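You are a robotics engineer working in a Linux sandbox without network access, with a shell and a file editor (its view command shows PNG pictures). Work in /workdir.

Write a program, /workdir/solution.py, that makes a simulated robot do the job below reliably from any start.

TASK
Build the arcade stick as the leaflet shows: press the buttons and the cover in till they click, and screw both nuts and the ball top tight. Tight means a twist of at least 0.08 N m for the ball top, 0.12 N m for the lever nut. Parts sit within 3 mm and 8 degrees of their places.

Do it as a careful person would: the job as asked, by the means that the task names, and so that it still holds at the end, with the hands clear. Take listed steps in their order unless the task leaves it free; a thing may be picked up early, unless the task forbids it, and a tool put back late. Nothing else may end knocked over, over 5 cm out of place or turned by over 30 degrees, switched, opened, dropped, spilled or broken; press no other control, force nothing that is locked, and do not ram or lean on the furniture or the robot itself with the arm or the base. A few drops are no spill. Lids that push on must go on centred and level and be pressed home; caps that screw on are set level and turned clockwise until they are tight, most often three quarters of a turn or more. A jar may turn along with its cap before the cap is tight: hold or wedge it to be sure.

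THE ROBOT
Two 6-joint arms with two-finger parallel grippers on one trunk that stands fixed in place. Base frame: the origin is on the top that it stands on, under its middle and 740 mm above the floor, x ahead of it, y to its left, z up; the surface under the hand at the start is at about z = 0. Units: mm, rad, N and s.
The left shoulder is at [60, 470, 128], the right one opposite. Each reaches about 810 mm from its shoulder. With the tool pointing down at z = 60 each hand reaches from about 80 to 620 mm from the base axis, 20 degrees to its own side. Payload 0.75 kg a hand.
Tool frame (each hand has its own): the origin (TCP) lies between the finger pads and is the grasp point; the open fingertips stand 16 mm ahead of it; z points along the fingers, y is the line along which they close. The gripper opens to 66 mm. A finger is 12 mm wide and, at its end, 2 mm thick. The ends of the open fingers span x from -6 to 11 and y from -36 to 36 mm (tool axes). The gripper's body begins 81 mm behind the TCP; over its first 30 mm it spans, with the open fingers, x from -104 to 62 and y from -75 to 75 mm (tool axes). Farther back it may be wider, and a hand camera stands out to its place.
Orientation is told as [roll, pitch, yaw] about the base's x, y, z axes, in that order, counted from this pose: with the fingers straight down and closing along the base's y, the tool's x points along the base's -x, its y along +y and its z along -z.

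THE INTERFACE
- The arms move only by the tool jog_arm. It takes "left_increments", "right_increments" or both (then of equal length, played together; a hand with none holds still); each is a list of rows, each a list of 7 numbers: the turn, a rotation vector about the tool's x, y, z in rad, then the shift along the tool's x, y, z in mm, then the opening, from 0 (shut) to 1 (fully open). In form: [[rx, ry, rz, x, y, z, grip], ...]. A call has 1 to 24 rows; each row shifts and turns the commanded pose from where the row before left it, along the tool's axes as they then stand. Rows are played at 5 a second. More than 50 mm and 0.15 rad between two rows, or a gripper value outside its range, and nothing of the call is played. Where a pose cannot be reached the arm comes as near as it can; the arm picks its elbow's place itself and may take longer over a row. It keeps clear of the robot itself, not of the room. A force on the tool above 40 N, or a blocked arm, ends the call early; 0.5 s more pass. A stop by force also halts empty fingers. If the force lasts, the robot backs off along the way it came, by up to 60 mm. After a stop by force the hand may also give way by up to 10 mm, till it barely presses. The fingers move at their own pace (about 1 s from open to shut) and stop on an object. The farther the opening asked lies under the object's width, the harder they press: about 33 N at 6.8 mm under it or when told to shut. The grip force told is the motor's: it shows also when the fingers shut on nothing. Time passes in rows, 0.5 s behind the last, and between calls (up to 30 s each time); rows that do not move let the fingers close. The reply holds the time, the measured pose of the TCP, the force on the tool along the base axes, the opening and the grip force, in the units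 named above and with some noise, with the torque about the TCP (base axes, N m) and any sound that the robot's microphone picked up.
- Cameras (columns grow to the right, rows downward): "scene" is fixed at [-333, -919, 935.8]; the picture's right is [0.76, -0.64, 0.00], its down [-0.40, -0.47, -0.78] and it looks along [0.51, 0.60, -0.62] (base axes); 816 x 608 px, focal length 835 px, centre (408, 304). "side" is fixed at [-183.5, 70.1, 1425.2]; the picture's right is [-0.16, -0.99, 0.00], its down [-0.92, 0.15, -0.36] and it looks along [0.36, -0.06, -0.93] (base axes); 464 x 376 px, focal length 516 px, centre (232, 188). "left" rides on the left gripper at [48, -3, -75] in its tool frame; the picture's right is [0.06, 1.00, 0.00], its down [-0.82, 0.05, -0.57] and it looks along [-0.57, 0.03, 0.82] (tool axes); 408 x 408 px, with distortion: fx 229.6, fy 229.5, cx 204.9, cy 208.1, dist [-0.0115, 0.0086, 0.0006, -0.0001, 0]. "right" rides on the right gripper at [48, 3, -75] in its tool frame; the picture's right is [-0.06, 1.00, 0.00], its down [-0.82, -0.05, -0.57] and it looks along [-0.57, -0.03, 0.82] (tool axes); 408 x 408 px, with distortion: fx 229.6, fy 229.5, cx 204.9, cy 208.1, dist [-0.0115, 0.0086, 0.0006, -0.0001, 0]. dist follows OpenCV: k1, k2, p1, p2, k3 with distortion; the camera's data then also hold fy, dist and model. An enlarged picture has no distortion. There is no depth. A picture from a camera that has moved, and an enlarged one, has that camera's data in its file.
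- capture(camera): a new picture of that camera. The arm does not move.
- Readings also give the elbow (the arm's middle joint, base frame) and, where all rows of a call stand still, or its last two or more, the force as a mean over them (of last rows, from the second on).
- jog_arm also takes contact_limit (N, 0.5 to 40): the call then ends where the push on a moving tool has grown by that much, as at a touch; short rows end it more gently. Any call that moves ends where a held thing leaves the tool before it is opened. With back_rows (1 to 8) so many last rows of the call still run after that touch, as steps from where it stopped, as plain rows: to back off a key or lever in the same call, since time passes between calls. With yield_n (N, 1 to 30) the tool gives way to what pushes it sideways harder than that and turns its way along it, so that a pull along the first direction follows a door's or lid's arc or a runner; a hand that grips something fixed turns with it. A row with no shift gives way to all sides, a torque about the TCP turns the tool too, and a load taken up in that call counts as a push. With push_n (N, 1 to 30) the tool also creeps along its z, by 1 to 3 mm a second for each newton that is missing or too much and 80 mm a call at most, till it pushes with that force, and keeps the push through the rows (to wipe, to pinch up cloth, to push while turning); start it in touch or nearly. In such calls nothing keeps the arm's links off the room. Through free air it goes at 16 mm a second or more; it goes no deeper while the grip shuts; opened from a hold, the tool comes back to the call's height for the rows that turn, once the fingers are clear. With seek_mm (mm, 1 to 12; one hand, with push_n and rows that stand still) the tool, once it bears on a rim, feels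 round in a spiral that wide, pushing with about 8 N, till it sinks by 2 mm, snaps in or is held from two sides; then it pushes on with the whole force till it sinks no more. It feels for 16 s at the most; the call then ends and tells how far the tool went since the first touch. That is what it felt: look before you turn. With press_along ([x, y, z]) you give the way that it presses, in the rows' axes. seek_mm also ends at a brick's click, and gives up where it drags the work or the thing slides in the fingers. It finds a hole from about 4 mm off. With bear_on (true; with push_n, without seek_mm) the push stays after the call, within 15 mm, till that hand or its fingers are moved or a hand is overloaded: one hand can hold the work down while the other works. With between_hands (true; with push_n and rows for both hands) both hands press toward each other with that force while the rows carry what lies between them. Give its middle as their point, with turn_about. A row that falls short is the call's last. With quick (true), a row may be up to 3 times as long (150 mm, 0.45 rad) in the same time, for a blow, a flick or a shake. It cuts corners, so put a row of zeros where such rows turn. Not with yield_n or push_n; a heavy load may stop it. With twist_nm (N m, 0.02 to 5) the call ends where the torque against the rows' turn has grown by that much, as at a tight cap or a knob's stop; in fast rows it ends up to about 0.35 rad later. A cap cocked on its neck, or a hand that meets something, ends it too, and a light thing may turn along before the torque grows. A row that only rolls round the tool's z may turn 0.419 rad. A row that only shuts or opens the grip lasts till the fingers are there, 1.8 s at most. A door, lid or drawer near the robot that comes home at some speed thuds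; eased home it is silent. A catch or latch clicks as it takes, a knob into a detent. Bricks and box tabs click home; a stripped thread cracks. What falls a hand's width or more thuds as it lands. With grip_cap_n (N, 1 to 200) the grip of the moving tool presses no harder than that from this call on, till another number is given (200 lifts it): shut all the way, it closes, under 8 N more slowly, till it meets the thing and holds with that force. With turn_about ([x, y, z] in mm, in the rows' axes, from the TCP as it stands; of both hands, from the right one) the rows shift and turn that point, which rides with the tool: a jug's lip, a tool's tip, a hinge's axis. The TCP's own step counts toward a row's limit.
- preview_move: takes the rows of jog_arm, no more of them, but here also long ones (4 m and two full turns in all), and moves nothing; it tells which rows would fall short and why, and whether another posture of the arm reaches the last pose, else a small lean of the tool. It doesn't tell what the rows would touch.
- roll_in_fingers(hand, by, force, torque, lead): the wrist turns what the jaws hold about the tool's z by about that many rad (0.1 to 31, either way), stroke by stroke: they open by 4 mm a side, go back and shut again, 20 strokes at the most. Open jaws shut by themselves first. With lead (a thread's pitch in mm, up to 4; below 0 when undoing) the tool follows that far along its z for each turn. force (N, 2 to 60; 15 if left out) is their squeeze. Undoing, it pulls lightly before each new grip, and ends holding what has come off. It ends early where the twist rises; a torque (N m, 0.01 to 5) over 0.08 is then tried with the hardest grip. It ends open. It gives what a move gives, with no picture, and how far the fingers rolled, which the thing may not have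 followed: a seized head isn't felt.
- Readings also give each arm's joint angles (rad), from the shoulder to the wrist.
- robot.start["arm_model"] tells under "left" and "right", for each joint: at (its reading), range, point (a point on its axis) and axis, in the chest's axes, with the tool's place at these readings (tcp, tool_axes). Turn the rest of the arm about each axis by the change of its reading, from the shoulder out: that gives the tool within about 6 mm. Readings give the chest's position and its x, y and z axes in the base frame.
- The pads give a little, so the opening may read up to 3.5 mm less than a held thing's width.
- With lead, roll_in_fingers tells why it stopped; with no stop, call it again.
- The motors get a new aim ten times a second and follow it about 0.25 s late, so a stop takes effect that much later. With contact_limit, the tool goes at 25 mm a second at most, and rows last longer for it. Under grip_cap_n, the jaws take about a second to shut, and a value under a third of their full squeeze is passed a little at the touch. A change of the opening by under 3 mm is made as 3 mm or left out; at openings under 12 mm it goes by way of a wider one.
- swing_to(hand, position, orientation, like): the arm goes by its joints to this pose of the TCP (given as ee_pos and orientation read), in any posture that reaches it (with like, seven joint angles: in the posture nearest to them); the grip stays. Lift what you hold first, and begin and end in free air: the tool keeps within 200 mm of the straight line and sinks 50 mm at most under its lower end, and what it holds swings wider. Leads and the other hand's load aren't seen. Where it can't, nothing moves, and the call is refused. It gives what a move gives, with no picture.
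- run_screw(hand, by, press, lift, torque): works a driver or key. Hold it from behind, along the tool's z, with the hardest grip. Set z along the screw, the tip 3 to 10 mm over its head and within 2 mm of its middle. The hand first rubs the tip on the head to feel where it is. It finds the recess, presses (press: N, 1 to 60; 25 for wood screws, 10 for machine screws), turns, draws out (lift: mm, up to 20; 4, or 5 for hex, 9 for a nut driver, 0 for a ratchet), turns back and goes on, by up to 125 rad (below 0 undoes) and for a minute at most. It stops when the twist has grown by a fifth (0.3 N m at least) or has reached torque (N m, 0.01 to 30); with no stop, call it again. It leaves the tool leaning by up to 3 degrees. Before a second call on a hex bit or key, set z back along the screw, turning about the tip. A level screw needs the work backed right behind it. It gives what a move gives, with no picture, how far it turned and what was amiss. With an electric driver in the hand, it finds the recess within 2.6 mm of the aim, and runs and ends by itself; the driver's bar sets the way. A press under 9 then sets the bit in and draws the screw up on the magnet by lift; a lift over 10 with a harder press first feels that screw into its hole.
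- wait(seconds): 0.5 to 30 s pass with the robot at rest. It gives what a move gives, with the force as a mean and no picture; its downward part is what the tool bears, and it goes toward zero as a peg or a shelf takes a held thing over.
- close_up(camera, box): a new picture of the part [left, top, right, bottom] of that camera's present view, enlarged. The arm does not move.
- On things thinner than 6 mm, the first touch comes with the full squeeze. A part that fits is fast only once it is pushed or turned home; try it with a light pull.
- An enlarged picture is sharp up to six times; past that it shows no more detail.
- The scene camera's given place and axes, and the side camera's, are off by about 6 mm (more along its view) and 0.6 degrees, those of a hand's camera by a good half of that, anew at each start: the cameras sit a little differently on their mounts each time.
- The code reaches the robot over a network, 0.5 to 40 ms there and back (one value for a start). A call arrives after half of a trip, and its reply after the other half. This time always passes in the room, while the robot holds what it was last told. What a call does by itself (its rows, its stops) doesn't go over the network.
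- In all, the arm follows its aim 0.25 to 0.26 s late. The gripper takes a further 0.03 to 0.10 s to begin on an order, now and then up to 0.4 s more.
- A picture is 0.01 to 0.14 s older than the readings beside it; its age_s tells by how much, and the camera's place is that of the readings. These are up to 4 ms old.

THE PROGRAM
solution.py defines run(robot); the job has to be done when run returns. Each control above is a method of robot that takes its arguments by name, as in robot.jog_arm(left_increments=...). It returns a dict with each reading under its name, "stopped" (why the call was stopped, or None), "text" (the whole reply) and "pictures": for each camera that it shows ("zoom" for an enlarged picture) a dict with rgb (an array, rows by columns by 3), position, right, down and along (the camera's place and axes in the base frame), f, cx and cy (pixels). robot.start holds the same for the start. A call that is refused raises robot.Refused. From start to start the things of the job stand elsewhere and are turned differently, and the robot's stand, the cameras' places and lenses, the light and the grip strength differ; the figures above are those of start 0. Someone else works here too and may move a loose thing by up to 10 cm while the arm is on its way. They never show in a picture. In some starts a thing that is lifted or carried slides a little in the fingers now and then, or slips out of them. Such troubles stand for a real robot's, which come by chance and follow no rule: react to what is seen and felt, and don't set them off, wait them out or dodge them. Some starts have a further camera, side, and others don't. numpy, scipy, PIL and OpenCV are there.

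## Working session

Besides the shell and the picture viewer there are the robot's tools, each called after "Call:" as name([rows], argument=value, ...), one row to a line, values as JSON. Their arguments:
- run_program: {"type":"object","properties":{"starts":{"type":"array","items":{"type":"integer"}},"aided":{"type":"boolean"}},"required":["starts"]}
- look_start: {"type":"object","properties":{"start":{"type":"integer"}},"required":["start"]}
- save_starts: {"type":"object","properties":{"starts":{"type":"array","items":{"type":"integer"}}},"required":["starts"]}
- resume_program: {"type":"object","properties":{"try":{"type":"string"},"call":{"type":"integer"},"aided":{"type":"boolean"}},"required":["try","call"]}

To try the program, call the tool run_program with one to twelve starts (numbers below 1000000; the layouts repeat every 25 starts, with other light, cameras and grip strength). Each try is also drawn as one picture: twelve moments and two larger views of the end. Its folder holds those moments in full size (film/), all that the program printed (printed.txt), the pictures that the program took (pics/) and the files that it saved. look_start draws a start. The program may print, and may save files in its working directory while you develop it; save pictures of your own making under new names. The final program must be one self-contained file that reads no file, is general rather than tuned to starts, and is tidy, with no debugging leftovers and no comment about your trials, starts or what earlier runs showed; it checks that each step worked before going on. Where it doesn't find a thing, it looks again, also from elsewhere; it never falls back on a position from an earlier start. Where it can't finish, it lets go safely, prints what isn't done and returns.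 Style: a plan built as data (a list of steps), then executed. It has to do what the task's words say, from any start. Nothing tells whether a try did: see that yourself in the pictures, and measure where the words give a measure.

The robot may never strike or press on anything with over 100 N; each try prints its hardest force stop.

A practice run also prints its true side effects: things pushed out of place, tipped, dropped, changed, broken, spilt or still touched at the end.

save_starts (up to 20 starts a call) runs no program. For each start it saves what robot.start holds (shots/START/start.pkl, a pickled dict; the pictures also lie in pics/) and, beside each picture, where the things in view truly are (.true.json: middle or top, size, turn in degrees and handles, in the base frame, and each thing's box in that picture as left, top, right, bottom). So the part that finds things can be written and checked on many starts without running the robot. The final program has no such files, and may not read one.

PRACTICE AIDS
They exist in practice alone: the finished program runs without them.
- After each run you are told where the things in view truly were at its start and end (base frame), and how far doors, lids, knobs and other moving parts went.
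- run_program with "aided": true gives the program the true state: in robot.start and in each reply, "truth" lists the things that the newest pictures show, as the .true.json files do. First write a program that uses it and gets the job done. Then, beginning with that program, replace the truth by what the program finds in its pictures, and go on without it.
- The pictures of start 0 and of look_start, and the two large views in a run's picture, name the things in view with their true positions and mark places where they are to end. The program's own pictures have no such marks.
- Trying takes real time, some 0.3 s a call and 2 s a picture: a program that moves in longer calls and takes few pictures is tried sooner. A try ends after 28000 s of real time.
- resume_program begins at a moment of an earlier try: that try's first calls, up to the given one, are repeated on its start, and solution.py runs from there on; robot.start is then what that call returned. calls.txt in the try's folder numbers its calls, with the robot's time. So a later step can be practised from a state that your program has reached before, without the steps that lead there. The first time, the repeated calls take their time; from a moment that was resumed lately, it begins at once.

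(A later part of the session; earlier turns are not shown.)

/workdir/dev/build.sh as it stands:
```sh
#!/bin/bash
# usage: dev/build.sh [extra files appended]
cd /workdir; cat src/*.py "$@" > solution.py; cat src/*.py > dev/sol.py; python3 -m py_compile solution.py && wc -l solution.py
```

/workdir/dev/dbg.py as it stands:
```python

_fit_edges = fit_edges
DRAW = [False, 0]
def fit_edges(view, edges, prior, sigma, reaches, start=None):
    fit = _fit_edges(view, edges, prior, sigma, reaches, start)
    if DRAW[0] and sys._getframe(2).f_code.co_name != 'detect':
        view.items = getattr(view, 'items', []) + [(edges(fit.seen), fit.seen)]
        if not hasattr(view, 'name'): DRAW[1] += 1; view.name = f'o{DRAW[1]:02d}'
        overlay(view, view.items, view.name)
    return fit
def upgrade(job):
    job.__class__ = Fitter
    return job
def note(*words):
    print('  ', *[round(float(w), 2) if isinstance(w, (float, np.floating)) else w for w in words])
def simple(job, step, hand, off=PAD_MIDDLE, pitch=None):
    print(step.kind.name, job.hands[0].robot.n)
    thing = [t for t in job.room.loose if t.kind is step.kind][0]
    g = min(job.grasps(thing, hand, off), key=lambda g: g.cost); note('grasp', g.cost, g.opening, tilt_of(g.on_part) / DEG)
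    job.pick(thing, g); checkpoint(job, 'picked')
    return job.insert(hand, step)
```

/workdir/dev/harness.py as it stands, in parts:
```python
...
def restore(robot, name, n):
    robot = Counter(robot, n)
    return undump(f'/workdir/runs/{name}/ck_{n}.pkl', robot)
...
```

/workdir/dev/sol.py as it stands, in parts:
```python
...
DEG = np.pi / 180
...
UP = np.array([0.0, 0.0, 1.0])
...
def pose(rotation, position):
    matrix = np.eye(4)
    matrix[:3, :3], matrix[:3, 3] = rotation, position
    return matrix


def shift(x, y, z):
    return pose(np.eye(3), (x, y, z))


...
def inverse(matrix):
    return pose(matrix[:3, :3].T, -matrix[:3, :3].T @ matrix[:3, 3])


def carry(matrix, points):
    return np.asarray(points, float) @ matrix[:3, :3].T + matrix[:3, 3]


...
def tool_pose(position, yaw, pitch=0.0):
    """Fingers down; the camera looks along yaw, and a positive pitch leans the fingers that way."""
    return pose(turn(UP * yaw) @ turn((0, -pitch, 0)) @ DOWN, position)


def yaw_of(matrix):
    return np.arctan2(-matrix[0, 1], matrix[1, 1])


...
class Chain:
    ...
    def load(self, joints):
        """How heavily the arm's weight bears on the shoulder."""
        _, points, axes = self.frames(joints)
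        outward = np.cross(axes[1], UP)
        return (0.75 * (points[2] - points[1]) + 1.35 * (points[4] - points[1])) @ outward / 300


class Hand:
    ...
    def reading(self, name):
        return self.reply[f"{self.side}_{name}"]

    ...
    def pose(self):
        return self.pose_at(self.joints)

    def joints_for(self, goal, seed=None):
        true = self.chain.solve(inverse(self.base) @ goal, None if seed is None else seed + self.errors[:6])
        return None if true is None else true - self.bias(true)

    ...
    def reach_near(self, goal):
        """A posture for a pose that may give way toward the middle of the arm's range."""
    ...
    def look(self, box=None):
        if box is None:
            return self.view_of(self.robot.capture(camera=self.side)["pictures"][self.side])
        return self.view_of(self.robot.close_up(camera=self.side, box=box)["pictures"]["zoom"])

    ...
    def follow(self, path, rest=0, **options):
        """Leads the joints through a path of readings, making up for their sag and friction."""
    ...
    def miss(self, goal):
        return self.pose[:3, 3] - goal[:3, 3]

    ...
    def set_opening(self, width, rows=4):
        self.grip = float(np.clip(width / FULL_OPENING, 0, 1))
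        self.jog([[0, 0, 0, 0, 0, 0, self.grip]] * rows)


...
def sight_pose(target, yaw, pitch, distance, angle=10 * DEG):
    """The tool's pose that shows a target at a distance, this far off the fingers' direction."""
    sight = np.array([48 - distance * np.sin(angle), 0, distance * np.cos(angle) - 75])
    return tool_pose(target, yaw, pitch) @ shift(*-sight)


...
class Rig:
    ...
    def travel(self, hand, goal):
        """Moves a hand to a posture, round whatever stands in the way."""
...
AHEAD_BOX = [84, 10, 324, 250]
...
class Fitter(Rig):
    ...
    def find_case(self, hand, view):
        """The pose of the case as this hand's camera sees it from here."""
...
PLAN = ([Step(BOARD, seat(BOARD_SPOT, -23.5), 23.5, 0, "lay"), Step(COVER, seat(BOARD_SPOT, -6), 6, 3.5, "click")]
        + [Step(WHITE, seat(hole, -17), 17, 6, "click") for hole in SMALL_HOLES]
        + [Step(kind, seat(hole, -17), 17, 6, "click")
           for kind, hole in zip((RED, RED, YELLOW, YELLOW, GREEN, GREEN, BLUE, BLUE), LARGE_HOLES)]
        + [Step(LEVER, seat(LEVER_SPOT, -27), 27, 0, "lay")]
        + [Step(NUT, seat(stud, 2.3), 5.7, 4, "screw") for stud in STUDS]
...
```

```bash
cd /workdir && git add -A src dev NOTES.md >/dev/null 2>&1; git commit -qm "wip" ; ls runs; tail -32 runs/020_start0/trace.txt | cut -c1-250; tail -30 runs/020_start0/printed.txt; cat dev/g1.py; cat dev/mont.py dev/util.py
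```

```text
003_start3
004_start0
005_start5
006_start1
006_start7
006_start8
007_start1
008_start3
009_start3
010_start0
010_start1
010_start10
010_start13
010_start17
010_start2
010_start5
010_start7
011_start3
012_start3
013_start0
014_start0
015_start0
016_start0
017_start0
018_start0
019_start0
020_start0
148 jog_arm left rows=7 p=[223.6, 72.3, 108.8] F=[-0.1, -0.6, 0.7] w=8.1 g=33.0 stop=None ["left joints allow a turn about the tool's z of: [5.585, -0.349]"]
149 capture {'camera': 'left'}
150 jog_arm left rows=6 p=[223.4, 71.8, 105.4] F=[-0.3, 1.2, -0.1] w=8.1 g=32.9 stop=None ["left joints allow a turn about the tool's z of: [5.585, -0.349]"]
151 capture {'camera': 'left'}
152 jog_arm left rows=6 p=[222.1, 71.9, 105.7] F=[0.7, -2.1, -3.3] w=8.1 g=33.1 stop=None ["left joints allow a turn about the tool's z of: [5.585, -0.349]"]
153 capture {'camera': 'left'}
154 jog_arm left rows=6 p=[222.1, 71.8, 105.6] F=[1.1, -5.1, -3.0] w=8.1 g=33.0 stop=None ["left joints allow a turn about the tool's z of: [5.585, -0.349]"]
155 capture {'camera': 'left'}
156 jog_arm left rows=7 p=[222.4, 72.0, 96.7] F=[0.5, -0.8, 1.3] w=8.1 g=32.5 stop=None ["left joints allow a turn about the tool's z of: [5.585, -0.349]"]
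157 jog_arm left rows=10 p=[223.0, 71.7, 77.4] F=[0.0, -0.1, 2.0] w=8.1 g=33.1 stop=None ["left joints allow a turn about the tool's z of: [5.585, -0.349]"]
158 jog_arm left rows=2 p=[223.0, 71.5, 76.6] F=[0.8, -1.1, 2.0] w=16.2 g=0.1 stop=None ["left joints allow a turn about the tool's z of: [5.585, -0.349]"]
159 jog_arm left rows=6 p=[222.5, 72.1, 99.6] F=[-0.7, 0.8, -2.9] w=16.2 g=0.1 stop=None ["left joints allow a turn about the tool's z of: [5.585, -0.349]"]
160 jog_arm left rows=6 p=[222.9, 71.2, 125.0] F=[-0.2, -0.4, -3.0] w=66.1 g=0.2 stop=None ["left joints allow a turn about the tool's z of: [5.585, -0.349]"]
161 capture {'camera': 'left'}
162 jog_arm left rows=24 p=[348.3, 185.3, 96.6] F=[3.6, -2.6, 0.5] w=66.1 g=0.1 stop=None ["left joints allow a turn about the tool's z of: [3.142, -2.793]"]
163 jog_arm left rows=3 p=[355.2, 197.3, 92.8] F=[4.3, -3.8, -0.5] w=66.1 g=0.0 stop=None ["left joints allow a turn about the tool's z of: [2.967, -2.967]"]
164 close_up {'camera': 'left', 'box': [84, 10, 324, 250]}
165 jog_arm left rows=7 p=[355.0, 196.0, 44.2] F=[1.3, -1.4, 1.4] w=31.9 g=0.1 stop=None ["left joints allow a turn about the tool's z of: [2.967, -2.967]"]
166 close_up {'camera': 'left', 'box': [84, 10, 324, 250]}
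167 jog_arm left rows=7 p=[355.3, 196.1, 19.2] F=[-0.5, 0.1, 6.4] w=31.9 g=0.1 stop=None ["left joints allow a turn about the tool's z of: [2.967, -2.967]"]
168 jog_arm left rows=1 p=[355.8, 196.0, 19.2] F=[-1.1, -0.1, 12.4] w=17.7 g=32.9 stop=None ["left joints allow a turn about the tool's z of: [2.967, -2.967]"]
169 jog_arm left rows=7 p=[355.4, 196.3, 67.9] F=[0.3, 0.7, -3.4] w=17.7 g=32.6 stop=None ["left joints allow a turn about the tool's z of: [2.967, -2.967]"]
170 close_up {'camera': 'left', 'box': [84, 10, 324, 250]}
171 jog_arm left rows=24 p=[299.0, 109.4, 117.8] F=[-2.4, 3.9, -1.6] w=17.7 g=32.9 stop=None ["left joints allow a turn about the tool's z of: [4.887, -1.047]"]
172 jog_arm left rows=14 p=[262.4, 69.4, 108.4] F=[0.1, 0.5, 2.7] w=17.7 g=33.1 stop=None ["left joints allow a turn about the tool's z of: [5.76, -0.175]"]
173 close_up {'camera': 'left', 'box': [84, 10, 324, 250]}
174 capture {'camera': 'left'}
175 jog_arm left rows=7 p=[262.5, 67.9, 82.5] F=[0.1, -0.3, 1.8] w=17.7 g=33.2 stop=None ["left joints allow a turn about the tool's z of: [5.76, -0.175]"]
176 capture {'camera': 'left'}
177 jog_arm left rows=6 p=[261.9, 69.1, 81.9] F=[2.6, -5.6, -0.2] w=17.7 g=32.5 stop=None ["left joints allow a turn about the tool's z of: [5.76, -0.175]"]
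178 capture {'camera': 'left'}
179 jog_arm left rows=6 p=[261.9, 70.7, 73.6] F=[-0.8, 3.0, -0.3] w=17.7 g=33.3 stop=None ["left joints allow a turn about the tool's z of: [5.76, -0.175]"]
   off [1.28 0.78 4.69]
   case [ 0.24 -0.29 -0.49] [-0.    0.03 -0.01] 138 165
   off [0.75 0.6  1.53]
   case [-0.03 -0.58 -0.52] [ 0.01  0.02 -0.  ] 132 161
   off [-0.28  1.01  1.76]
   case [-0.02 -0.41 -0.44] [ 0.01  0.03 -0.01] 132 162
   off [-0.19  0.71  1.63]
   down 20 [-0.06  0.27 19.66] [0.5, -0.8, 1.3]
   down 0 [ 0.58 -0.14  0.37] [0.0, -0.1, 2.0]
   case [-0.12 -0.58 -0.22] [ 0.05 -0.01 -0.02] 181 255
   seated [ 0.82  0.76  0.33 -0.1  -1.68  0.13] 213 297
[ck 161] done
nut 161
   grasp 1.05 32 0.0
   found [(array([351.31, 202.99,   0.03]), 0.9)]
   m1 [351.93 202.34  -3.78] 0.0
   m2 [351.81 202.19  -0.7 ] 0.0
   width 17.7 32.9 [0.73 0.19 1.08]
   tipped  [ 2.27 -1.06 -1.51] [-0.2  0.  -0. ] 86 106
   in hand [ 2.31 -1.05 -1.55] [ 0.  0. -0.] 85 105 w 17.7
[ck 170] picked
   tipped  [ 0.06 -0.05 -0.15] [ 0.01  0.21 -0.  ] 86 106
   in hand [ 0.11 -0.05 -0.17] [0. 0. 0.] 86 106 w 17.7
   case [ 0.02 -0.2  -0.24] [0.01 0.02 0.07] 152 202
   case [-0.09 -0.65  0.  ] [-0.   -0.04 -0.07] 130 156
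   off [ 0.68 -0.78  4.07]
   case [-0.02 -0.66 -0.03] [-0.02 -0.01  0.04] 117 155
   off [0.29 0.02 3.18]
   down 4 [-0.13  1.46  0.59] [-0.8, 3.0, -0.3]
[ck 179] nut on
from util import *
from sol import *
from scipy.spatial import cKDTree
np.set_printoptions(precision=2,suppress=True,linewidth=170)
G=pickle.load(open('runs/009_start3/geo.pkl','rb'))
D=pickle.load(open('runs/008_start3/survey.pkl','rb')); C=D['case']
def ring(d,z,x=0,y=0): return cylinder(d,z,z,x,y)
def cp(p): return (*carry(C,p),yaw_of(C)/DEG)
M={
'nut':((516,347.5,0,0),dict(d=20.5,h=10,hole=7),lambda d,h,hole:([cylinder(d,0,h)],[ring(hole,h)])),
'sleeve':((521,398,0,0),dict(d=12,h=32,hole=9),lambda d,h,hole:([cylinder(d,0,h)],[ring(hole,h)])),
'peg':((405,233,4,0),dict(d=8,h=11),lambda d,h:([cylinder(d,0,h)],[])),
'large':((504,-398,0,0),dict(b=30,z0=1.5,f=34,z1=16.5,z2=19.5,p=25,h=24.5),lambda b,z0,f,z1,z2,p,h:([cylinder(b,z0,z1),cylinder(f,z1,z2),cylinder(p,z2+.5,h)],[])),
'small':((415,-276,4,0),dict(b=23.5,z0=1.5,f=27,z1=18,z2=21.5,p=18,h=26),lambda b,z0,f,z1,z2,p,h:([cylinder(b,z0,z1),cylinder(f,z1,z2),cylinder(p,z2+.5,h)],[])),
'disc':((288,358,4,0),dict(d=35,t=2,b=20,h=9,hole=13),lambda d,t,b,h,hole:([cylinder(d,0,t),cylinder(b,t,h)],[ring(hole,h)])),
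'ball':((225,313,4,0),dict(r=17.5,z=16),lambda r,z:([Sphere(r,z)],[])),
'board':((290,232,4,-90),dict(a=74,b=42,t=1.6,c=16,d=16,h=14,e=5,f=30,g=7,x=31),lambda a,b,t,c,d,h,e,f,g,x:([Prism(a,b,0,t,2),Prism(c,d,t,h,.5),Prism(e,f,t,g,.1,x),Prism(e,f,t,g,.1,-x)],[])),
'cover':((215,232,4,-90),dict(a=82,b=50,z=6,h=9,c=75,d=43),lambda a,b,z,h,c,d:([Prism(a,b,z,h,3),Prism(c,d,0,z,1)],[])),
'lever':((217,442,0,-90),dict(a=56,z=28,b=56,c=102,t=30,s=9,u=62,v=6,h=69,hole=7,y=40),lambda a,z,b,c,t,s,u,v,h,hole,y:([Prism(a,a,0,z,1),Prism(b,c,z,t,5),cylinder(s,t,u),cylinder(v,u,h)],[ring(hole,t,0,y),ring(hole,t,0,-y)])),
'stud':(cp((-92,14,0)),dict(d=6,h=10),lambda d,h:([cylinder(d,0,h)],[])),
'pocket':(cp((-92,-26,0)),dict(a=58,b=58,z=30),lambda a,b,z:([],[Prism(a,b,0,0,.01),Prism(a,b,-z,-z,.01)])),
'bpocket':(cp((-82,62,0)),dict(a=76,b=44,z=24),lambda a,b,z:([],[Prism(a,b,0,0,.01),Prism(a,b,-z,-z,.01)])),
'hole':(cp((-6,-17,0)),dict(a=30.4,z=24),lambda a,z:([],[ring(a,0),ring(a,-z)])),
}
def rows_of(model,seen,step,vis):
    solids,marks=model; eye=inverse(seen)[:3,3]
    r=np.vstack([s.edges(eye,step) for s in solids+marks])
    if vis and solids: r=r[~hidden(solids,eye,r[:,:3])]
    if vis and not solids:
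        p=r[:,:3]; q=p+(eye-p)*(-p[:,2:]/(eye[2]-p[:,2:])); q[:,2]=0; r=r[(marks[0].distance(q)<.01)|(p[:,2]>-.1)]
    return r
def proj(v,seen,r):
    px=v.pixels(carry(seen,r[:,:3])); a=unit(v.pixels(carry(seen,r[:,:3]+.1*r[:,3:6]))-px); return px,np.c_[-a[:,1],a[:,0]]
ims=[]
for name in sys.argv[1:]:
    p0,par,fn=M[name]; V=[unpack(d) for d in G[name]]; n=len(par); x0=np.r_[list(par.values()),0,0,0,np.zeros(3*len(V))]; x=x0.copy()
    sig=np.r_[[3]*n,4,4,2,[.5]*(3*len(V))]
    def seen(x,i): return inverse(V[i].pose)@shift(*x[n+3+3*i:n+6+3*i])@level(p0[0]+x[n],p0[1]+x[n+1],p0[2],(p0[3]+x[n+2])*DEG)
    for it,mm in enumerate((3,3,2,1.5,1,.7,.5,.4,.3)):
        obs=[]
        for i,v in enumerate(V):
            S=seen(x,i); k=v.focal[0]/S[2,3]; r=rows_of(fn(*x[:n]),S,4/k,1); r=r[v.shows(carry(S,r[:,:3]))]; px,nn=proj(v,S,r)
            off,tr=find_edges(v,px,nn,np.zeros((len(r),3)),mm*k); g=px+off[:,None]*nn
            obs.append((r[:,:3],g,tr,k,inverse(twist(np.zeros(6)))))
        xr=x.copy()
        def f(x):
            R=[]
            for i,v in enumerate(V):
                p,g,tr,k,_=obs[i]; S=seen(x,i); r=rows_of(fn(*x[:n]),S,.4,0); j=cKDTree(r[:,:3]).query(p)[1]; px,nn=proj(v,S,r[j])
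                e=((px-g)*nn).sum(1)/k; R.append(np.sqrt(tr)*e/np.sqrt(1+(e/(mm/2))**2)/(mm/2)/2)
            return np.r_[np.hstack(R),(x-x0)/sig*np.where(np.arange(len(x))<n,30 if it<2 else 1,1)]
        def jac(x):
            f0=f(x); return np.stack([(f(x+.03*e)-f0)/.03 for e in np.eye(len(x))],1)
        for _ in range(3): x=x-np.linalg.lstsq(jac(x),f(x),rcond=None)[0]
    print(name,{k:round(float(a),2) for k,a in zip(par,x)},x[n:n+3],x[n+3:])
    for i,v in list(enumerate(V))[-3:]:
        im=v.rgb[:,:,::-1].copy(); S=seen(x,i)
        for p in v.pixels(carry(S,rows_of(fn(*x[:n]),S,5*S[2,3]/v.focal[0],1)[:,:3])): cv2.circle(im,(int(p[0]+.5),int(p[1]+.5)),1,(255,0,255),-1)
        ims.append(im)
mont(ims,'v/a.png',6,300)
import sys,cv2,numpy as np
def mont(files,out,cols=2,w=None,label=True):
    ims=[cv2.imread(f) if isinstance(f,str) else f for f in files]
    if w is None: w=ims[0].shape[1]
    ims2=[]
    for f,i in zip(files,ims):
        s=w/i.shape[1]
        i=cv2.resize(i,None,fx=s,fy=s,interpolation=cv2.INTER_AREA if s<1 else cv2.INTER_CUBIC) if s!=1 else i.copy()
        if label and isinstance(f,str): cv2.putText(i,f.split('/')[-1][:-4],(3,13),0,0.45,(255,0,255),1)
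        ims2.append(i)
    h=max(i.shape[0] for i in ims2)
    rows=(len(ims2)+cols-1)//cols
    M=np.zeros((rows*h,cols*w,3),np.uint8)
    for k,i in enumerate(ims2):
        M[k//cols*h:k//cols*h+i.shape[0],k%cols*w:k%cols*w+min(w,i.shape[1])]=i[:,:w]
    cv2.imwrite(out,M)
if __name__=='__main__':
    mont(sys.argv[4:],sys.argv[1],int(sys.argv[2]),int(sys.argv[3]))
import cv2,json,numpy as np,sys,pickle
sys.path.insert(0,'/workdir/dev')
from mont import mont
def load(f):
    p=json.load(open(f+'.json')); p={k:(np.array(v) if isinstance(v,list) else v) for k,v in p.items()}
    p['rgb']=cv2.imread(f+'.png')[:,:,::-1].copy(); return p
def save(f,rgb): cv2.imwrite(f,np.ascontiguousarray(np.clip(rgb,0,255).astype(np.uint8)[:,:,::-1]) if rgb.ndim==3 else rgb)
def unpack(d):
    import sol
    v=sol.View(dict(rgb=d['rgb'],f=d['focal'][0],fy=d['focal'][1],cx=d['centre'][0]+.5,cy=d['centre'][1]+.5,dist=d['dist'],right=[1,0,0],down=[0,1,0],along=[0,0,1],position=[0,0,0]))
    v.pose=d['pose']; v.free=d['free'].astype(np.float32); v.joints=d['joints']; return v
def truth(s):
    import glob
    T={}
    for f in glob.glob(f'/workdir/shots/{s%25}/pics/*.true.json')+glob.glob(f'/workdir/shots/{s%25+25}/pics/*.true.json'):
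        for t in json.load(open(f))['things']: T[(t['name'],*t['centre'][:2])]=t
    return list(T.values())bash: git: command not found
```

View /workdir/start0/pics/000_scene.png

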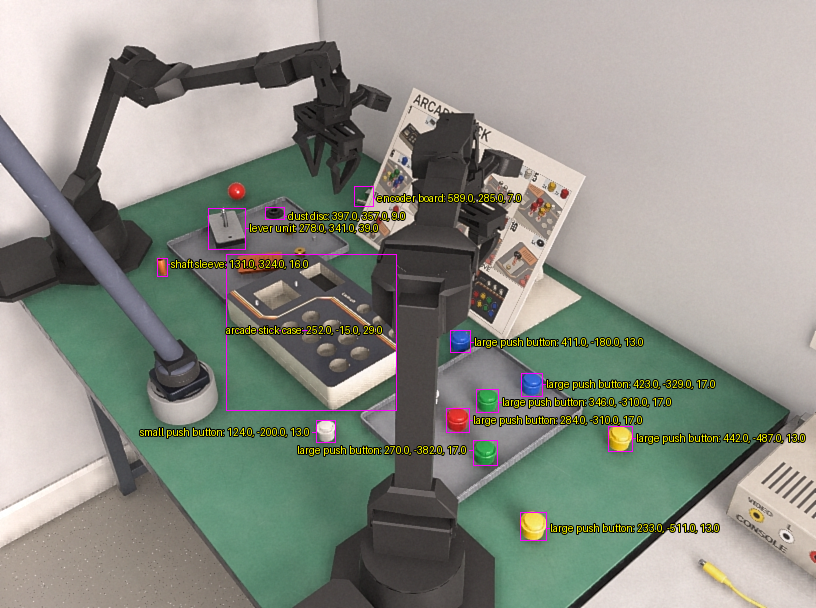

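```bash
cd /workdir && mkdir -p bak && cp -r src bak/src_ctx4 && cat > dev/x7.py <<'EOF'
def run(robot):
    job = upgrade(restore(robot, '020_start0', 179)); DRAW[0] = True
    L, R = job.hands; room = job.room; robot = L.robot
    def show(r):
        print('\n'.join(l for l in r['text'].split('\n') if not l.startswith(('right', 'chest', 'left_joint', 'left_elbow'))))
    L.look(AHEAD_BOX)
    for k in range(3):
        r = L.note(robot.roll_in_fingers(hand='left', by=6.3, force=15, torque=0.2, lead=1.0)); show(r)
        print(L.pose[:3, 3])
        L.look(AHEAD_BOX)
EOF
dev/build.sh dev/harness.py dev/dbg.py dev/x7.py
```

```text
1460 solution.py
```

Call:
resume_program(try="020_start0", call=179)

```text
start 0: the program ran to its end; ended at 345 s after 7 calls; force stops 0; side effects: stick nut is still touched; picture: runs/021_start0/film.png
truly, at the start (base frame, mm): arcade stick case middle [252.0, -15.0, 29.0], turned -89.0 degrees; lever unit middle [278.0, 341.0, 39.0], turned -19.0 degrees; shaft sleeve middle [131.0, 324.0, 16.0], turned 77.0 degrees; dust disc middle [397.0, 357.0, 9.0], turned 13.0 degrees; encoder board middle [589.0, 285.0, 7.0], turned 24.0 degrees; large push button middle [284.0, -310.0, 17.0], turned -90.0 degrees; large push button middle [424.0, 29.0, 13.0], turned -159.0 degrees; large push button middle [233.0, -511.0, 13.0], turned -64.0 degrees; large push button middle [442.0, -487.0, 13.0], turned -73.0 degrees; large push button middle [270.0, -382.0, 17.0], turned -151.0 degrees; large push button middle [346.0, -310.0, 17.0], turned -90.0 degrees; large push button middle [411.0, -180.0, 13.0], turned -135.0 degrees; large push button middle [423.0, -329.0, 17.0], turned 91.0 degrees; small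 push button middle [124.0, -200.0, 13.0], turned 149.0 degrees; small push button middle [284.0, -248.0, 17.0], turned -90.0 degrees; small push button middle [211.0, -312.0, 17.0], turned -130.0 degrees
truly, at the end (base frame, mm): arcade stick case middle [252.0, -22.0, 29.0], turned -88.0 degrees; lever unit middle [224.0, 68.0, 58.0], turned 92.0 degrees; shaft sleeve middle [131.0, 324.0, 16.0], turned 77.0 degrees; dust disc middle [397.0, 357.0, 9.0], turned 13.0 degrees; encoder board middle [312.0, 62.0, 34.0], turned -88.0 degrees; large push button middle [284.0, -310.0, 17.0], turned -90.0 degrees; large push button middle [424.0, 29.0, 13.0], turned -159.0 degrees; large push button middle [233.0, -511.0, 13.0], turned -64.0 degrees; large push button middle [442.0, -487.0, 13.0], turned -73.0 degrees; large push button middle [270.0, -382.0, 17.0], turned -151.0 degrees; large push button middle [346.0, -310.0, 17.0], turned -90.0 degrees; large push button middle [411.0, -180.0, 13.0], turned -135.0 degrees; large push button middle [423.0, -329.0, 17.0], turned 91.0 degrees; small push button middle [124.0, -200.0, 13.0], turned 149.0 degrees; small push button middle [284.0, -248.0, 17.0], turned -90.0 degrees; small push button middle [211.0, -312.0, 17.0], turned -130.0 degrees
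clock: 340.9
left_ee_pos: [275.6, 64.0, 73.4]
left_orientation: [0.018, 0.036, -2.788]
left_force: [1.4, -0.7, 1.1]
left_mean force: [1.58, -2.09, 1.49]
left_wrist_torque: [0.07, 0.02, -0.01]
left_width: 0.0
left_finger_force: 24.3
fingers rolled: 5.585
strokes: 3
stopped: the grip shut on nothing
[275.37  71.22  74.91]
clock: 342.9
left_ee_pos: [275.7, 64.0, 73.3]
left_orientation: [0.018, 0.036, -2.788]
left_force: [0.7, 0.4, 1.8]
left_mean force: [0.52, -0.78, 0.92]
left_wrist_torque: [0.05, 0.02, -0.02]
left_width: 0.0
left_finger_force: 23.8
fingers rolled: 0.0
strokes: 0
stopped: the jaws are shut, and hold nothing
[275.47  71.22  74.81]
clock: 344.9
left_ee_pos: [275.7, 64.0, 73.2]
left_orientation: [0.018, 0.036, -2.788]
left_force: [0.4, -0.7, 1.6]
left_mean force: [0.18, -0.55, 1.48]
left_wrist_torque: [0.04, 0.04, 0.03]
left_width: 0.0
left_finger_force: 23.4
fingers rolled: 0.0
strokes: 0
stopped: the jaws are shut, and hold nothing
[275.47  71.22  74.71]
```

```bash
cd /workdir; ls runs/021_start0 runs/021_start0/pics runs/021_start0/film; cat runs/021_start0/trace.txt | cut -c1-400; tail -5 runs/021_start0/calls.txt | cut -c1-300; python3 dev/mont.py v/a.png 4 400 $(ls runs/021_start0/pics/*.png | tail -4)
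```

```text
runs/021_start0:
calls.txt
film
film.png
pics
printed.txt
solution.py
trace.txt

runs/021_start0/film:
00_119s.png
01_129s.png
02_147s.png
03_156s.png
04_166s.png
05_187s.png
06_198s.png
07_224s.png
08_237s.png
09_250s.png
10_341s.png
11_345s.png

runs/021_start0/pics:
211_zoom.json
211_zoom.png
214_zoom.json
214_zoom.png
216_zoom.json
216_zoom.png
218_zoom.json
218_zoom.png
180 close_up {'camera': 'left', 'box': [84, 10, 324, 250]}
181 roll_in_fingers left rows=0 p=[275.6, 64.0, 73.4] F=[1.4, -0.7, 1.1] w=0.0 g=24.3 stop=the grip shut on nothing ['fingers rolled: 5.585', 'strokes: 3', 'stopped: the grip shut on nothing']
182 close_up {'camera': 'left', 'box': [84, 10, 324, 250]}
183 roll_in_fingers left rows=0 p=[275.7, 64.0, 73.3] F=[0.7, 0.4, 1.8] w=0.0 g=23.8 stop=the jaws are shut, and hold nothing ['fingers rolled: 0.0', 'strokes: 0', 'stopped: the jaws are shut, and hold nothing']
184 close_up {'camera': 'left', 'box': [84, 10, 324, 250]}
185 roll_in_fingers left rows=0 p=[275.7, 64.0, 73.2] F=[0.4, -0.7, 1.6] w=0.0 g=23.4 stop=the jaws are shut, and hold nothing ['fingers rolled: 0.0', 'strokes: 0', 'stopped: the jaws are shut, and hold nothing']
186 close_up {'camera': 'left', 'box': [84, 10, 324, 250]}
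182 340.9 s close_up
183 342.9 s roll_in_fingers
184 342.9 s close_up
185 344.9 s roll_in_fingers
186 344.9 s close_up
```

View /workdir/runs/021_start0/film.png

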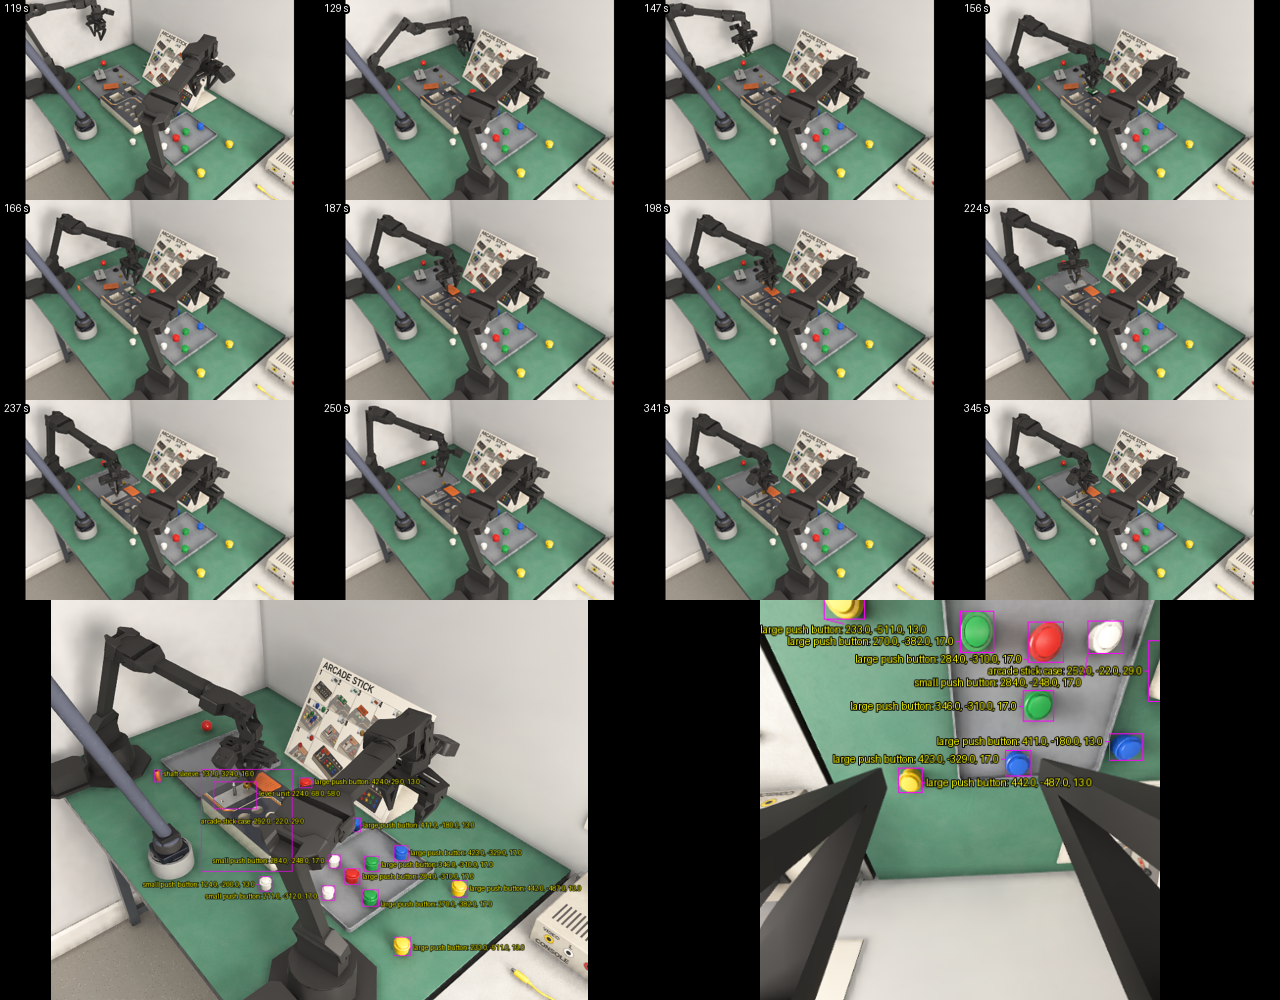

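View /workdir/v/a.png

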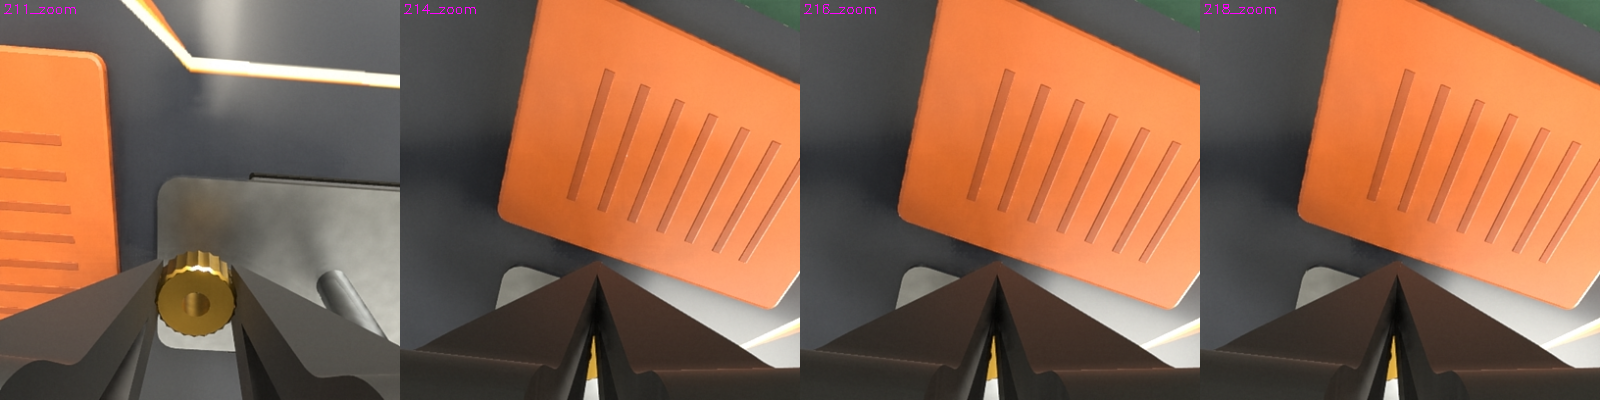

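```bash
cd /workdir
cat > dev/x7.py <<'EOF'
def scene_box(robot, p, half=22):
    import json
    c = json.load(open('/workdir/start0/pics/000_scene.json'))
    d = np.array(p) - c['position']; u = c['cx'] + c['f'] * (d @ c['right']) / (d @ c['along']); v = c['cy'] + c['f'] * (d @ c['down']) / (d @ c['along'])
    return [int(u - half), int(v - half), int(u + half), int(v + half)]
def run(robot):
    job = upgrade(restore(robot, '020_start0', 179)); DRAW[0] = True
    L, R = job.hands; room = job.room; robot = L.robot
    case = job.find_case(L, L.look())
    stud = case @ PLAN[14].seat
    print('stud', stud[:3, 3], 'in tool', carry(inverse(L.pose), stud[:3, 3]), yaw_of(L.pose) / DEG, L.held.pose[:3, 3])
    job.travel(R, R.reach_near(sight_pose(stud[:3, 3], 90 * DEG, 45 * DEG, 330, 30 * DEG)))
    def side():
        into = inverse(R.pose @ R.mount); p = carry(into, stud[:3, 3] + UP * 8); u, v = p[:2] / p[2] * 229.6 + (205, 208)
        R.look([int(u - 34), int(v - 34), int(u + 34), int(v + 34)])
    side()
    z0 = L.pose[2, 3]; yaw0 = yaw_of(L.pose)
    def tool(a, dz=0, off=1.5): return tool_pose((*stud[:2, 3], z0 + dz), yaw0 - a * DEG) @ shift(-off, 0, 0)
    def roll(a, b, dz, **k):
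        path = [L.joints]
        for t in np.linspace(a, b, int(abs(b - a) / 8) + 2)[1:]: path.append(L.joints_for(tool(t, dz), path[-1]))
        L.follow(path[1:], 2, **k)
        print(f'{b:4.0f} miss', L.miss(tool(b, 0)), 'lag', round((L.joints - path[-1])[5] * 1000), 'F', L.reading('force'), 'T', L.reading('wrist_torque'), 'w', L.width, L.reply['stopped'])
    roll(0, 45, -1)
    for k in range(8):
        roll(45, 90, -1); roll(90, 135, -1)
        L.set_opening(27, 1); roll(135, 45, 0); side(); L.set_opening(0, 1)
    L.look()
EOF
dev/build.sh dev/harness.py dev/dbg.py dev/x7.py
```

```text
1478 solution.py
```

Call:
resume_program(try="020_start0", call=179)

```text
start 0: the program ran to its end; ended at 361 s after 53 calls; force stops 0; side effects: none; picture: runs/022_start0/film.png
truly, at the start (base frame, mm): arcade stick case middle [252.0, -15.0, 29.0], turned -89.0 degrees; lever unit middle [278.0, 341.0, 39.0], turned -19.0 degrees; shaft sleeve middle [131.0, 324.0, 16.0], turned 77.0 degrees; dust disc middle [397.0, 357.0, 9.0], turned 13.0 degrees; encoder board middle [589.0, 285.0, 7.0], turned 24.0 degrees; large push button middle [284.0, -310.0, 17.0], turned -90.0 degrees; large push button middle [424.0, 29.0, 13.0], turned -159.0 degrees; large push button middle [233.0, -511.0, 13.0], turned -64.0 degrees; large push button middle [442.0, -487.0, 13.0], turned -73.0 degrees; large push button middle [270.0, -382.0, 17.0], turned -151.0 degrees; large push button middle [346.0, -310.0, 17.0], turned -90.0 degrees; large push button middle [411.0, -180.0, 13.0], turned -135.0 degrees; large push button middle [423.0, -329.0, 17.0], turned 91.0 degrees; small push button middle [124.0, -200.0, 13.0], turned 149.0 degrees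; small push button middle [284.0, -248.0, 17.0], turned -90.0 degrees; small push button middle [211.0, -312.0, 17.0], turned -130.0 degrees
truly, at the end (base frame, mm): arcade stick case middle [252.0, -15.0, 29.0], turned -89.0 degrees; lever unit middle [226.0, 77.0, 58.0], turned 91.0 degrees; shaft sleeve middle [131.0, 324.0, 16.0], turned 77.0 degrees; dust disc middle [397.0, 357.0, 9.0], turned 13.0 degrees; large push button middle [284.0, -310.0, 17.0], turned -90.0 degrees; large push button middle [424.0, 29.0, 13.0], turned -159.0 degrees; large push button middle [233.0, -511.0, 13.0], turned -64.0 degrees; large push button middle [442.0, -487.0, 13.0], turned -73.0 degrees; large push button middle [270.0, -382.0, 17.0], turned -151.0 degrees; large push button middle [346.0, -310.0, 17.0], turned -90.0 degrees; large push button middle [411.0, -180.0, 13.0], turned -135.0 degrees; large push button middle [423.0, -329.0, 17.0], turned 91.0 degrees; small push button middle [124.0, -200.0, 13.0], turned 149.0 degrees; small push button middle [284.0, -248.0, 17.0], turned -90.0 degrees; small push button middle [211.0, -312.0, 17.0], turned -130.0 degrees; bay cover middle [313.0, 68.0, 49.0], turned -89.0 degrees
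   case [ 0.06 -0.55  0.2 ] [-0.01 -0.01  0.01] 112 140
stud [261.62  77.86  52.48] in tool [-0.81  1.04 25.26] 91.51212111257094 [-1.49  0.25 22.31]
  45 miss [ 0.67 -0.97 -0.37] lag -3 F [-1.6, 2.3, -0.4] T [0.03, 0.09, 0.01] w 17.7 None
  90 miss [ 0.62 -0.3  -0.67] lag 2 F [-1.2, 2.7, 0.4] T [0.06, 0.04, 0.0] w 17.7 None
 135 miss [ 1.45 -0.11 -1.07] lag -3 F [-0.4, 1.3, 0.3] T [0.07, 0.05, -0.01] w 17.7 None
  45 miss [ 0.87 -0.66  0.62] lag -7 F [2.1, -4.5, -0.8] T [-0.02, -0.03, -0.01] w 27.5 None
  90 miss [-0.18 -0.51 -0.45] lag -1 F [-1.9, 3.4, 0.4] T [-0.09, -0.04, -0.04] w 0.0 None
 135 miss [ 0.95  0.29 -1.17] lag 2 F [-2.1, 4.2, -0.8] T [-0.01, -0.01, 0.02] w 0.0 None
  45 miss [1.94 0.95 0.2 ] lag -4 F [0.3, -1.9, -1.6] T [-0.08, -0.04, -0.04] w 27.0 None
  90 miss [ 0.52 -0.1  -0.97] lag -1 F [-2.8, 4.8, -0.4] T [-0.01, -0.02, 0.02] w 0.0 None
 135 miss [ 1.04 -0.83 -0.66] lag 2 F [-0.2, 1.9, 1.5] T [0.05, 0.05, 0.03] w 0.0 None
  45 miss [ 1.76  0.15 -0.3 ] lag 0 F [1.5, -3.5, -1.2] T [-0.05, -0.01, -0.01] w 27.0 None
  90 miss [1.61 0.02 0.22] lag 0 F [-0.5, 2.0, -0.5] T [0.08, 0.1, 0.03] w 0.0 None
 135 miss [ 0.93 -1.15 -1.21] lag -2 F [0.0, 1.5, 0.7] T [0.11, 0.01, 0.02] w 0.0 None
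  45 miss [ 3.15  0.56 -0.3 ] lag -8 F [1.2, -2.0, -1.4] T [-0.03, -0.03, -0.02] w 27.0 None
  90 miss [ 1.21 -0.91 -0.86] lag -6 F [0.0, 0.8, 0.9] T [0.11, 0.03, -0.01] w 0.0 None
 135 miss [ 2.14 -0.72 -1.25] lag -2 F [-2.5, 4.5, -0.3] T [-0.07, -0.05, 0.01] w 0.0 None
  45 miss [ 1.84  0.33 -0.27] lag -6 F [2.9, -5.0, -0.2] T [0.04, 0.0, -0.08] w 27.0 None
  90 miss [ 0.71 -0.2  -0.77] lag -6 F [-2.9, 4.9, 0.2] T [-0.06, -0.02, -0.05] w 0.0 None
 135 miss [ 1.94 -0.61 -0.45] lag 0 F [-1.0, 3.6, -0.3] T [0.06, 0.01, 0.06] w 0.0 None
  45 miss [ 2.85 -0.35  0.4 ] lag -2 F [1.6, -3.9, -0.2] T [-0.07, 0.0, 0.01] w 27.0 None
  90 miss [ 2.3  -0.49 -0.06] lag -8 F [-2.1, 5.1, -0.5] T [-0.06, -0.03, 0.01] w 0.0 None
 135 miss [ 2.01  0.06 -0.14] lag -6 F [-1.7, 3.9, 0.1] T [-0.04, 0.01, 0.0] w 0.0 None
  45 miss [1.55 0.04 0.61] lag -7 F [1.5, -2.5, -0.5] T [-0.07, -0.04, 0.0] w 27.0 None
  90 miss [ 2.11 -0.79 -0.19] lag -4 F [-0.8, 2.2, 1.4] T [0.09, 0.09, 0.01] w 0.0 None
 135 miss [ 2.13  0.19 -0.07] lag 0 F [-2.6, 3.4, 0.3] T [0.01, 0.09, 0.01] w 0.0 None
  45 miss [3.03 0.64 0.8 ] lag -13 F [2.4, -4.0, -1.8] T [0.0, 0.03, 0.0] w 27.0 None
```

```bash
cd /workdir && python3 dev/mont.py v/a.png 5 320 $(ls runs/022_start0/pics/*.png | tail -10)
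```

```text
(no output)
```

View /workdir/v/a.png

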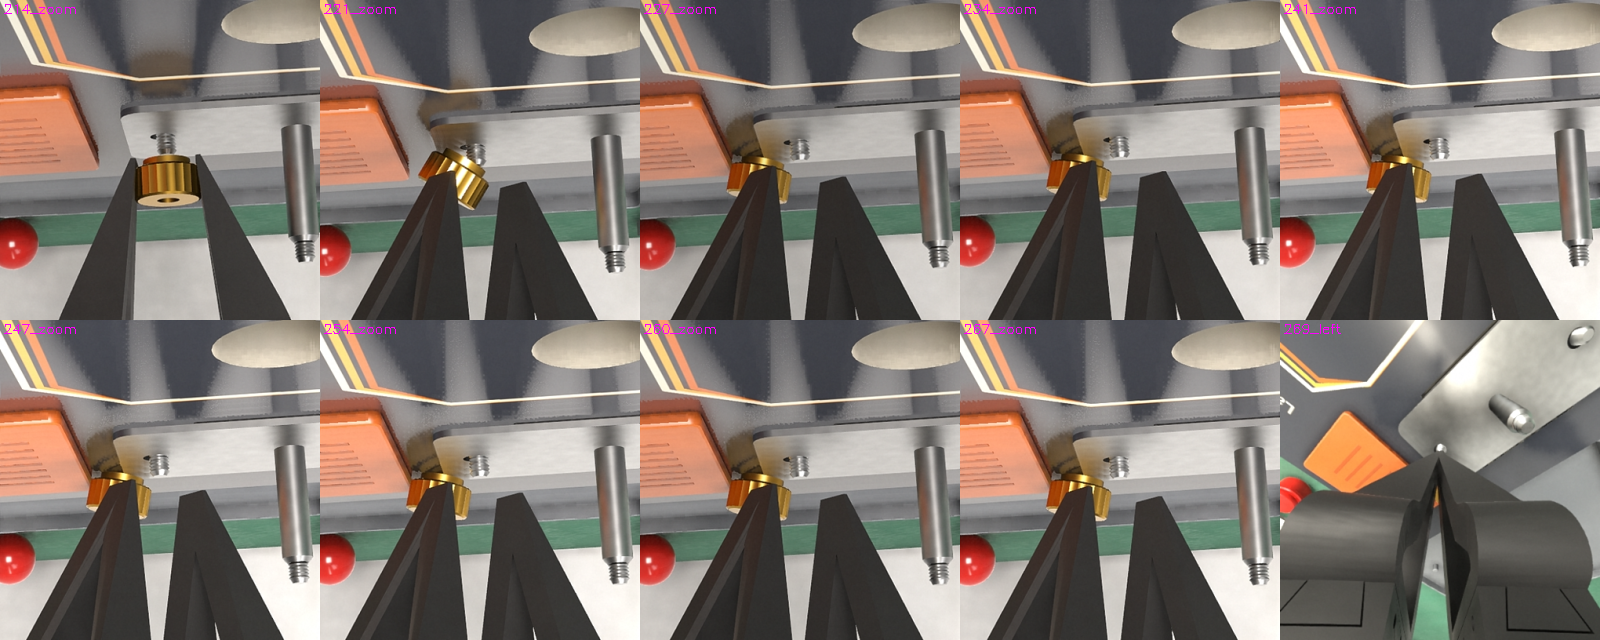

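```bash
cd /workdir && head -12 runs/022_start0/trace.txt | cut -c1-150; cat > dev/x7.py <<'EOF'
def run(robot):
    job = upgrade(restore(robot, '020_start0', 179)); DRAW[0] = True
    L, R = job.hands; room = job.room; robot = L.robot
    print(L.pose[:3, 3])
    case = job.find_case(L, L.look())
    print(L.pose[:3, 3])
    stud = case @ PLAN[14].seat
    print('stud', stud[:3, 3], 'in tool', carry(inverse(L.pose), stud[:3, 3]), yaw_of(L.pose) / DEG, L.held.pose[:3, 3])
    job.travel(R, R.reach_near(sight_pose(stud[:3, 3], 90 * DEG, 45 * DEG, 330, 30 * DEG)))
    def side():
        into = inverse(R.pose @ R.mount); p = carry(into, stud[:3, 3] + UP * 8); u, v = p[:2] / p[2] * 229.6 + (205, 208)
        R.look([int(u - 24), int(v - 24), int(u + 24), int(v + 24)])
    side()
    z0 = L.pose[2, 3]; yaw0 = yaw_of(L.pose)
    def tool(a, dz=0, off=0.5): return tool_pose((*stud[:2, 3], z0 + dz), yaw0 - a * DEG) @ shift(-off, 0, 0)
    def roll(a, b, dz, **k):
        path = [L.joints]
        for t in np.linspace(a, b, int(abs(b - a) / 8) + 2)[1:]: path.append(L.joints_for(tool(t, dz), path[-1]))
        L.follow(path[1:], 2, **k)
        print(f'{b:4.0f} miss', L.miss(tool(b, 0)), 'lag', round((L.joints - path[-1])[5] * 1000), 'F', L.reading('force'), 'T', L.reading('wrist_torque'), 'w', L.width, L.reply['stopped'], [l for l in L.reply['text'].split('\n') if l.startswith('heard')])
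    roll(0, 0, -3); roll(0, 0, -6); roll(0, 0, -9); side()
    roll(0, 45, -9); side()
    for k in range(7):
        roll(45, 90, -9); roll(90, 135, -9); dz = L.miss(tool(0))[2]
        roll(135, 135, dz); L.set_opening(27, 1); roll(135, 45, dz); side(); L.set_opening(0, 1)
        if L.width < 10: break
EOF
dev/build.sh dev/harness.py dev/dbg.py dev/x7.py
```

```text
180 capture {'camera': 'left'}
181 jog_arm right rows=20 p=[267.2, -155.0, 125.9] F=[0.3, -0.5, 2.0] w=66.1 g=0.0 stop=None ["right joints allow a turn about the tool's z of: [4.538
182 close_up {'camera': 'right', 'box': [176, 160, 244, 228]}
183 jog_arm left rows=9 p=[263.6, 70.9, 75.9] F=[-1.6, 2.3, -0.4] w=17.7 g=33.4 stop=None ["left joints allow a turn about the tool's z of: [4.887, -1
184 jog_arm left rows=9 p=[264.0, 70.5, 75.6] F=[-1.2, 2.7, 0.4] w=17.7 g=32.8 stop=None ["left joints allow a turn about the tool's z of: [4.189, -1.
185 jog_arm left rows=9 p=[264.4, 69.6, 75.2] F=[-0.4, 1.3, 0.3] w=17.7 g=33.4 stop=None ["left joints allow a turn about the tool's z of: [3.316, -2.
186 jog_arm left rows=1 p=[263.8, 69.3, 75.0] F=[-2.3, 3.4, 0.0] w=27.5 g=0.0 stop=None ["left joints allow a turn about the tool's z of: [3.316, -2.6
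187 jog_arm left rows=15 p=[263.8, 71.2, 76.9] F=[2.1, -4.5, -0.8] w=27.5 g=0.0 stop=None ["left joints allow a turn about the tool's z of: [4.887, -1
188 close_up {'camera': 'right', 'box': [177, 160, 245, 228]}
189 jog_arm left rows=1 p=[263.8, 71.2, 78.0] F=[2.2, -5.5, -0.2] w=0.0 g=26.0 stop=None ["left joints allow a turn about the tool's z of: [4.887, -1.
190 jog_arm left rows=9 p=[263.2, 70.3, 75.8] F=[-1.9, 3.4, 0.4] w=0.0 g=25.8 stop=None ["left joints allow a turn about the tool's z of: [4.189, -1.7
191 jog_arm left rows=9 p=[263.9, 70.0, 75.1] F=[-2.1, 4.2, -0.8] w=0.0 g=25.9 stop=None ["left joints allow a turn about the tool's z of: [3.316, -2.
1476 solution.py
```

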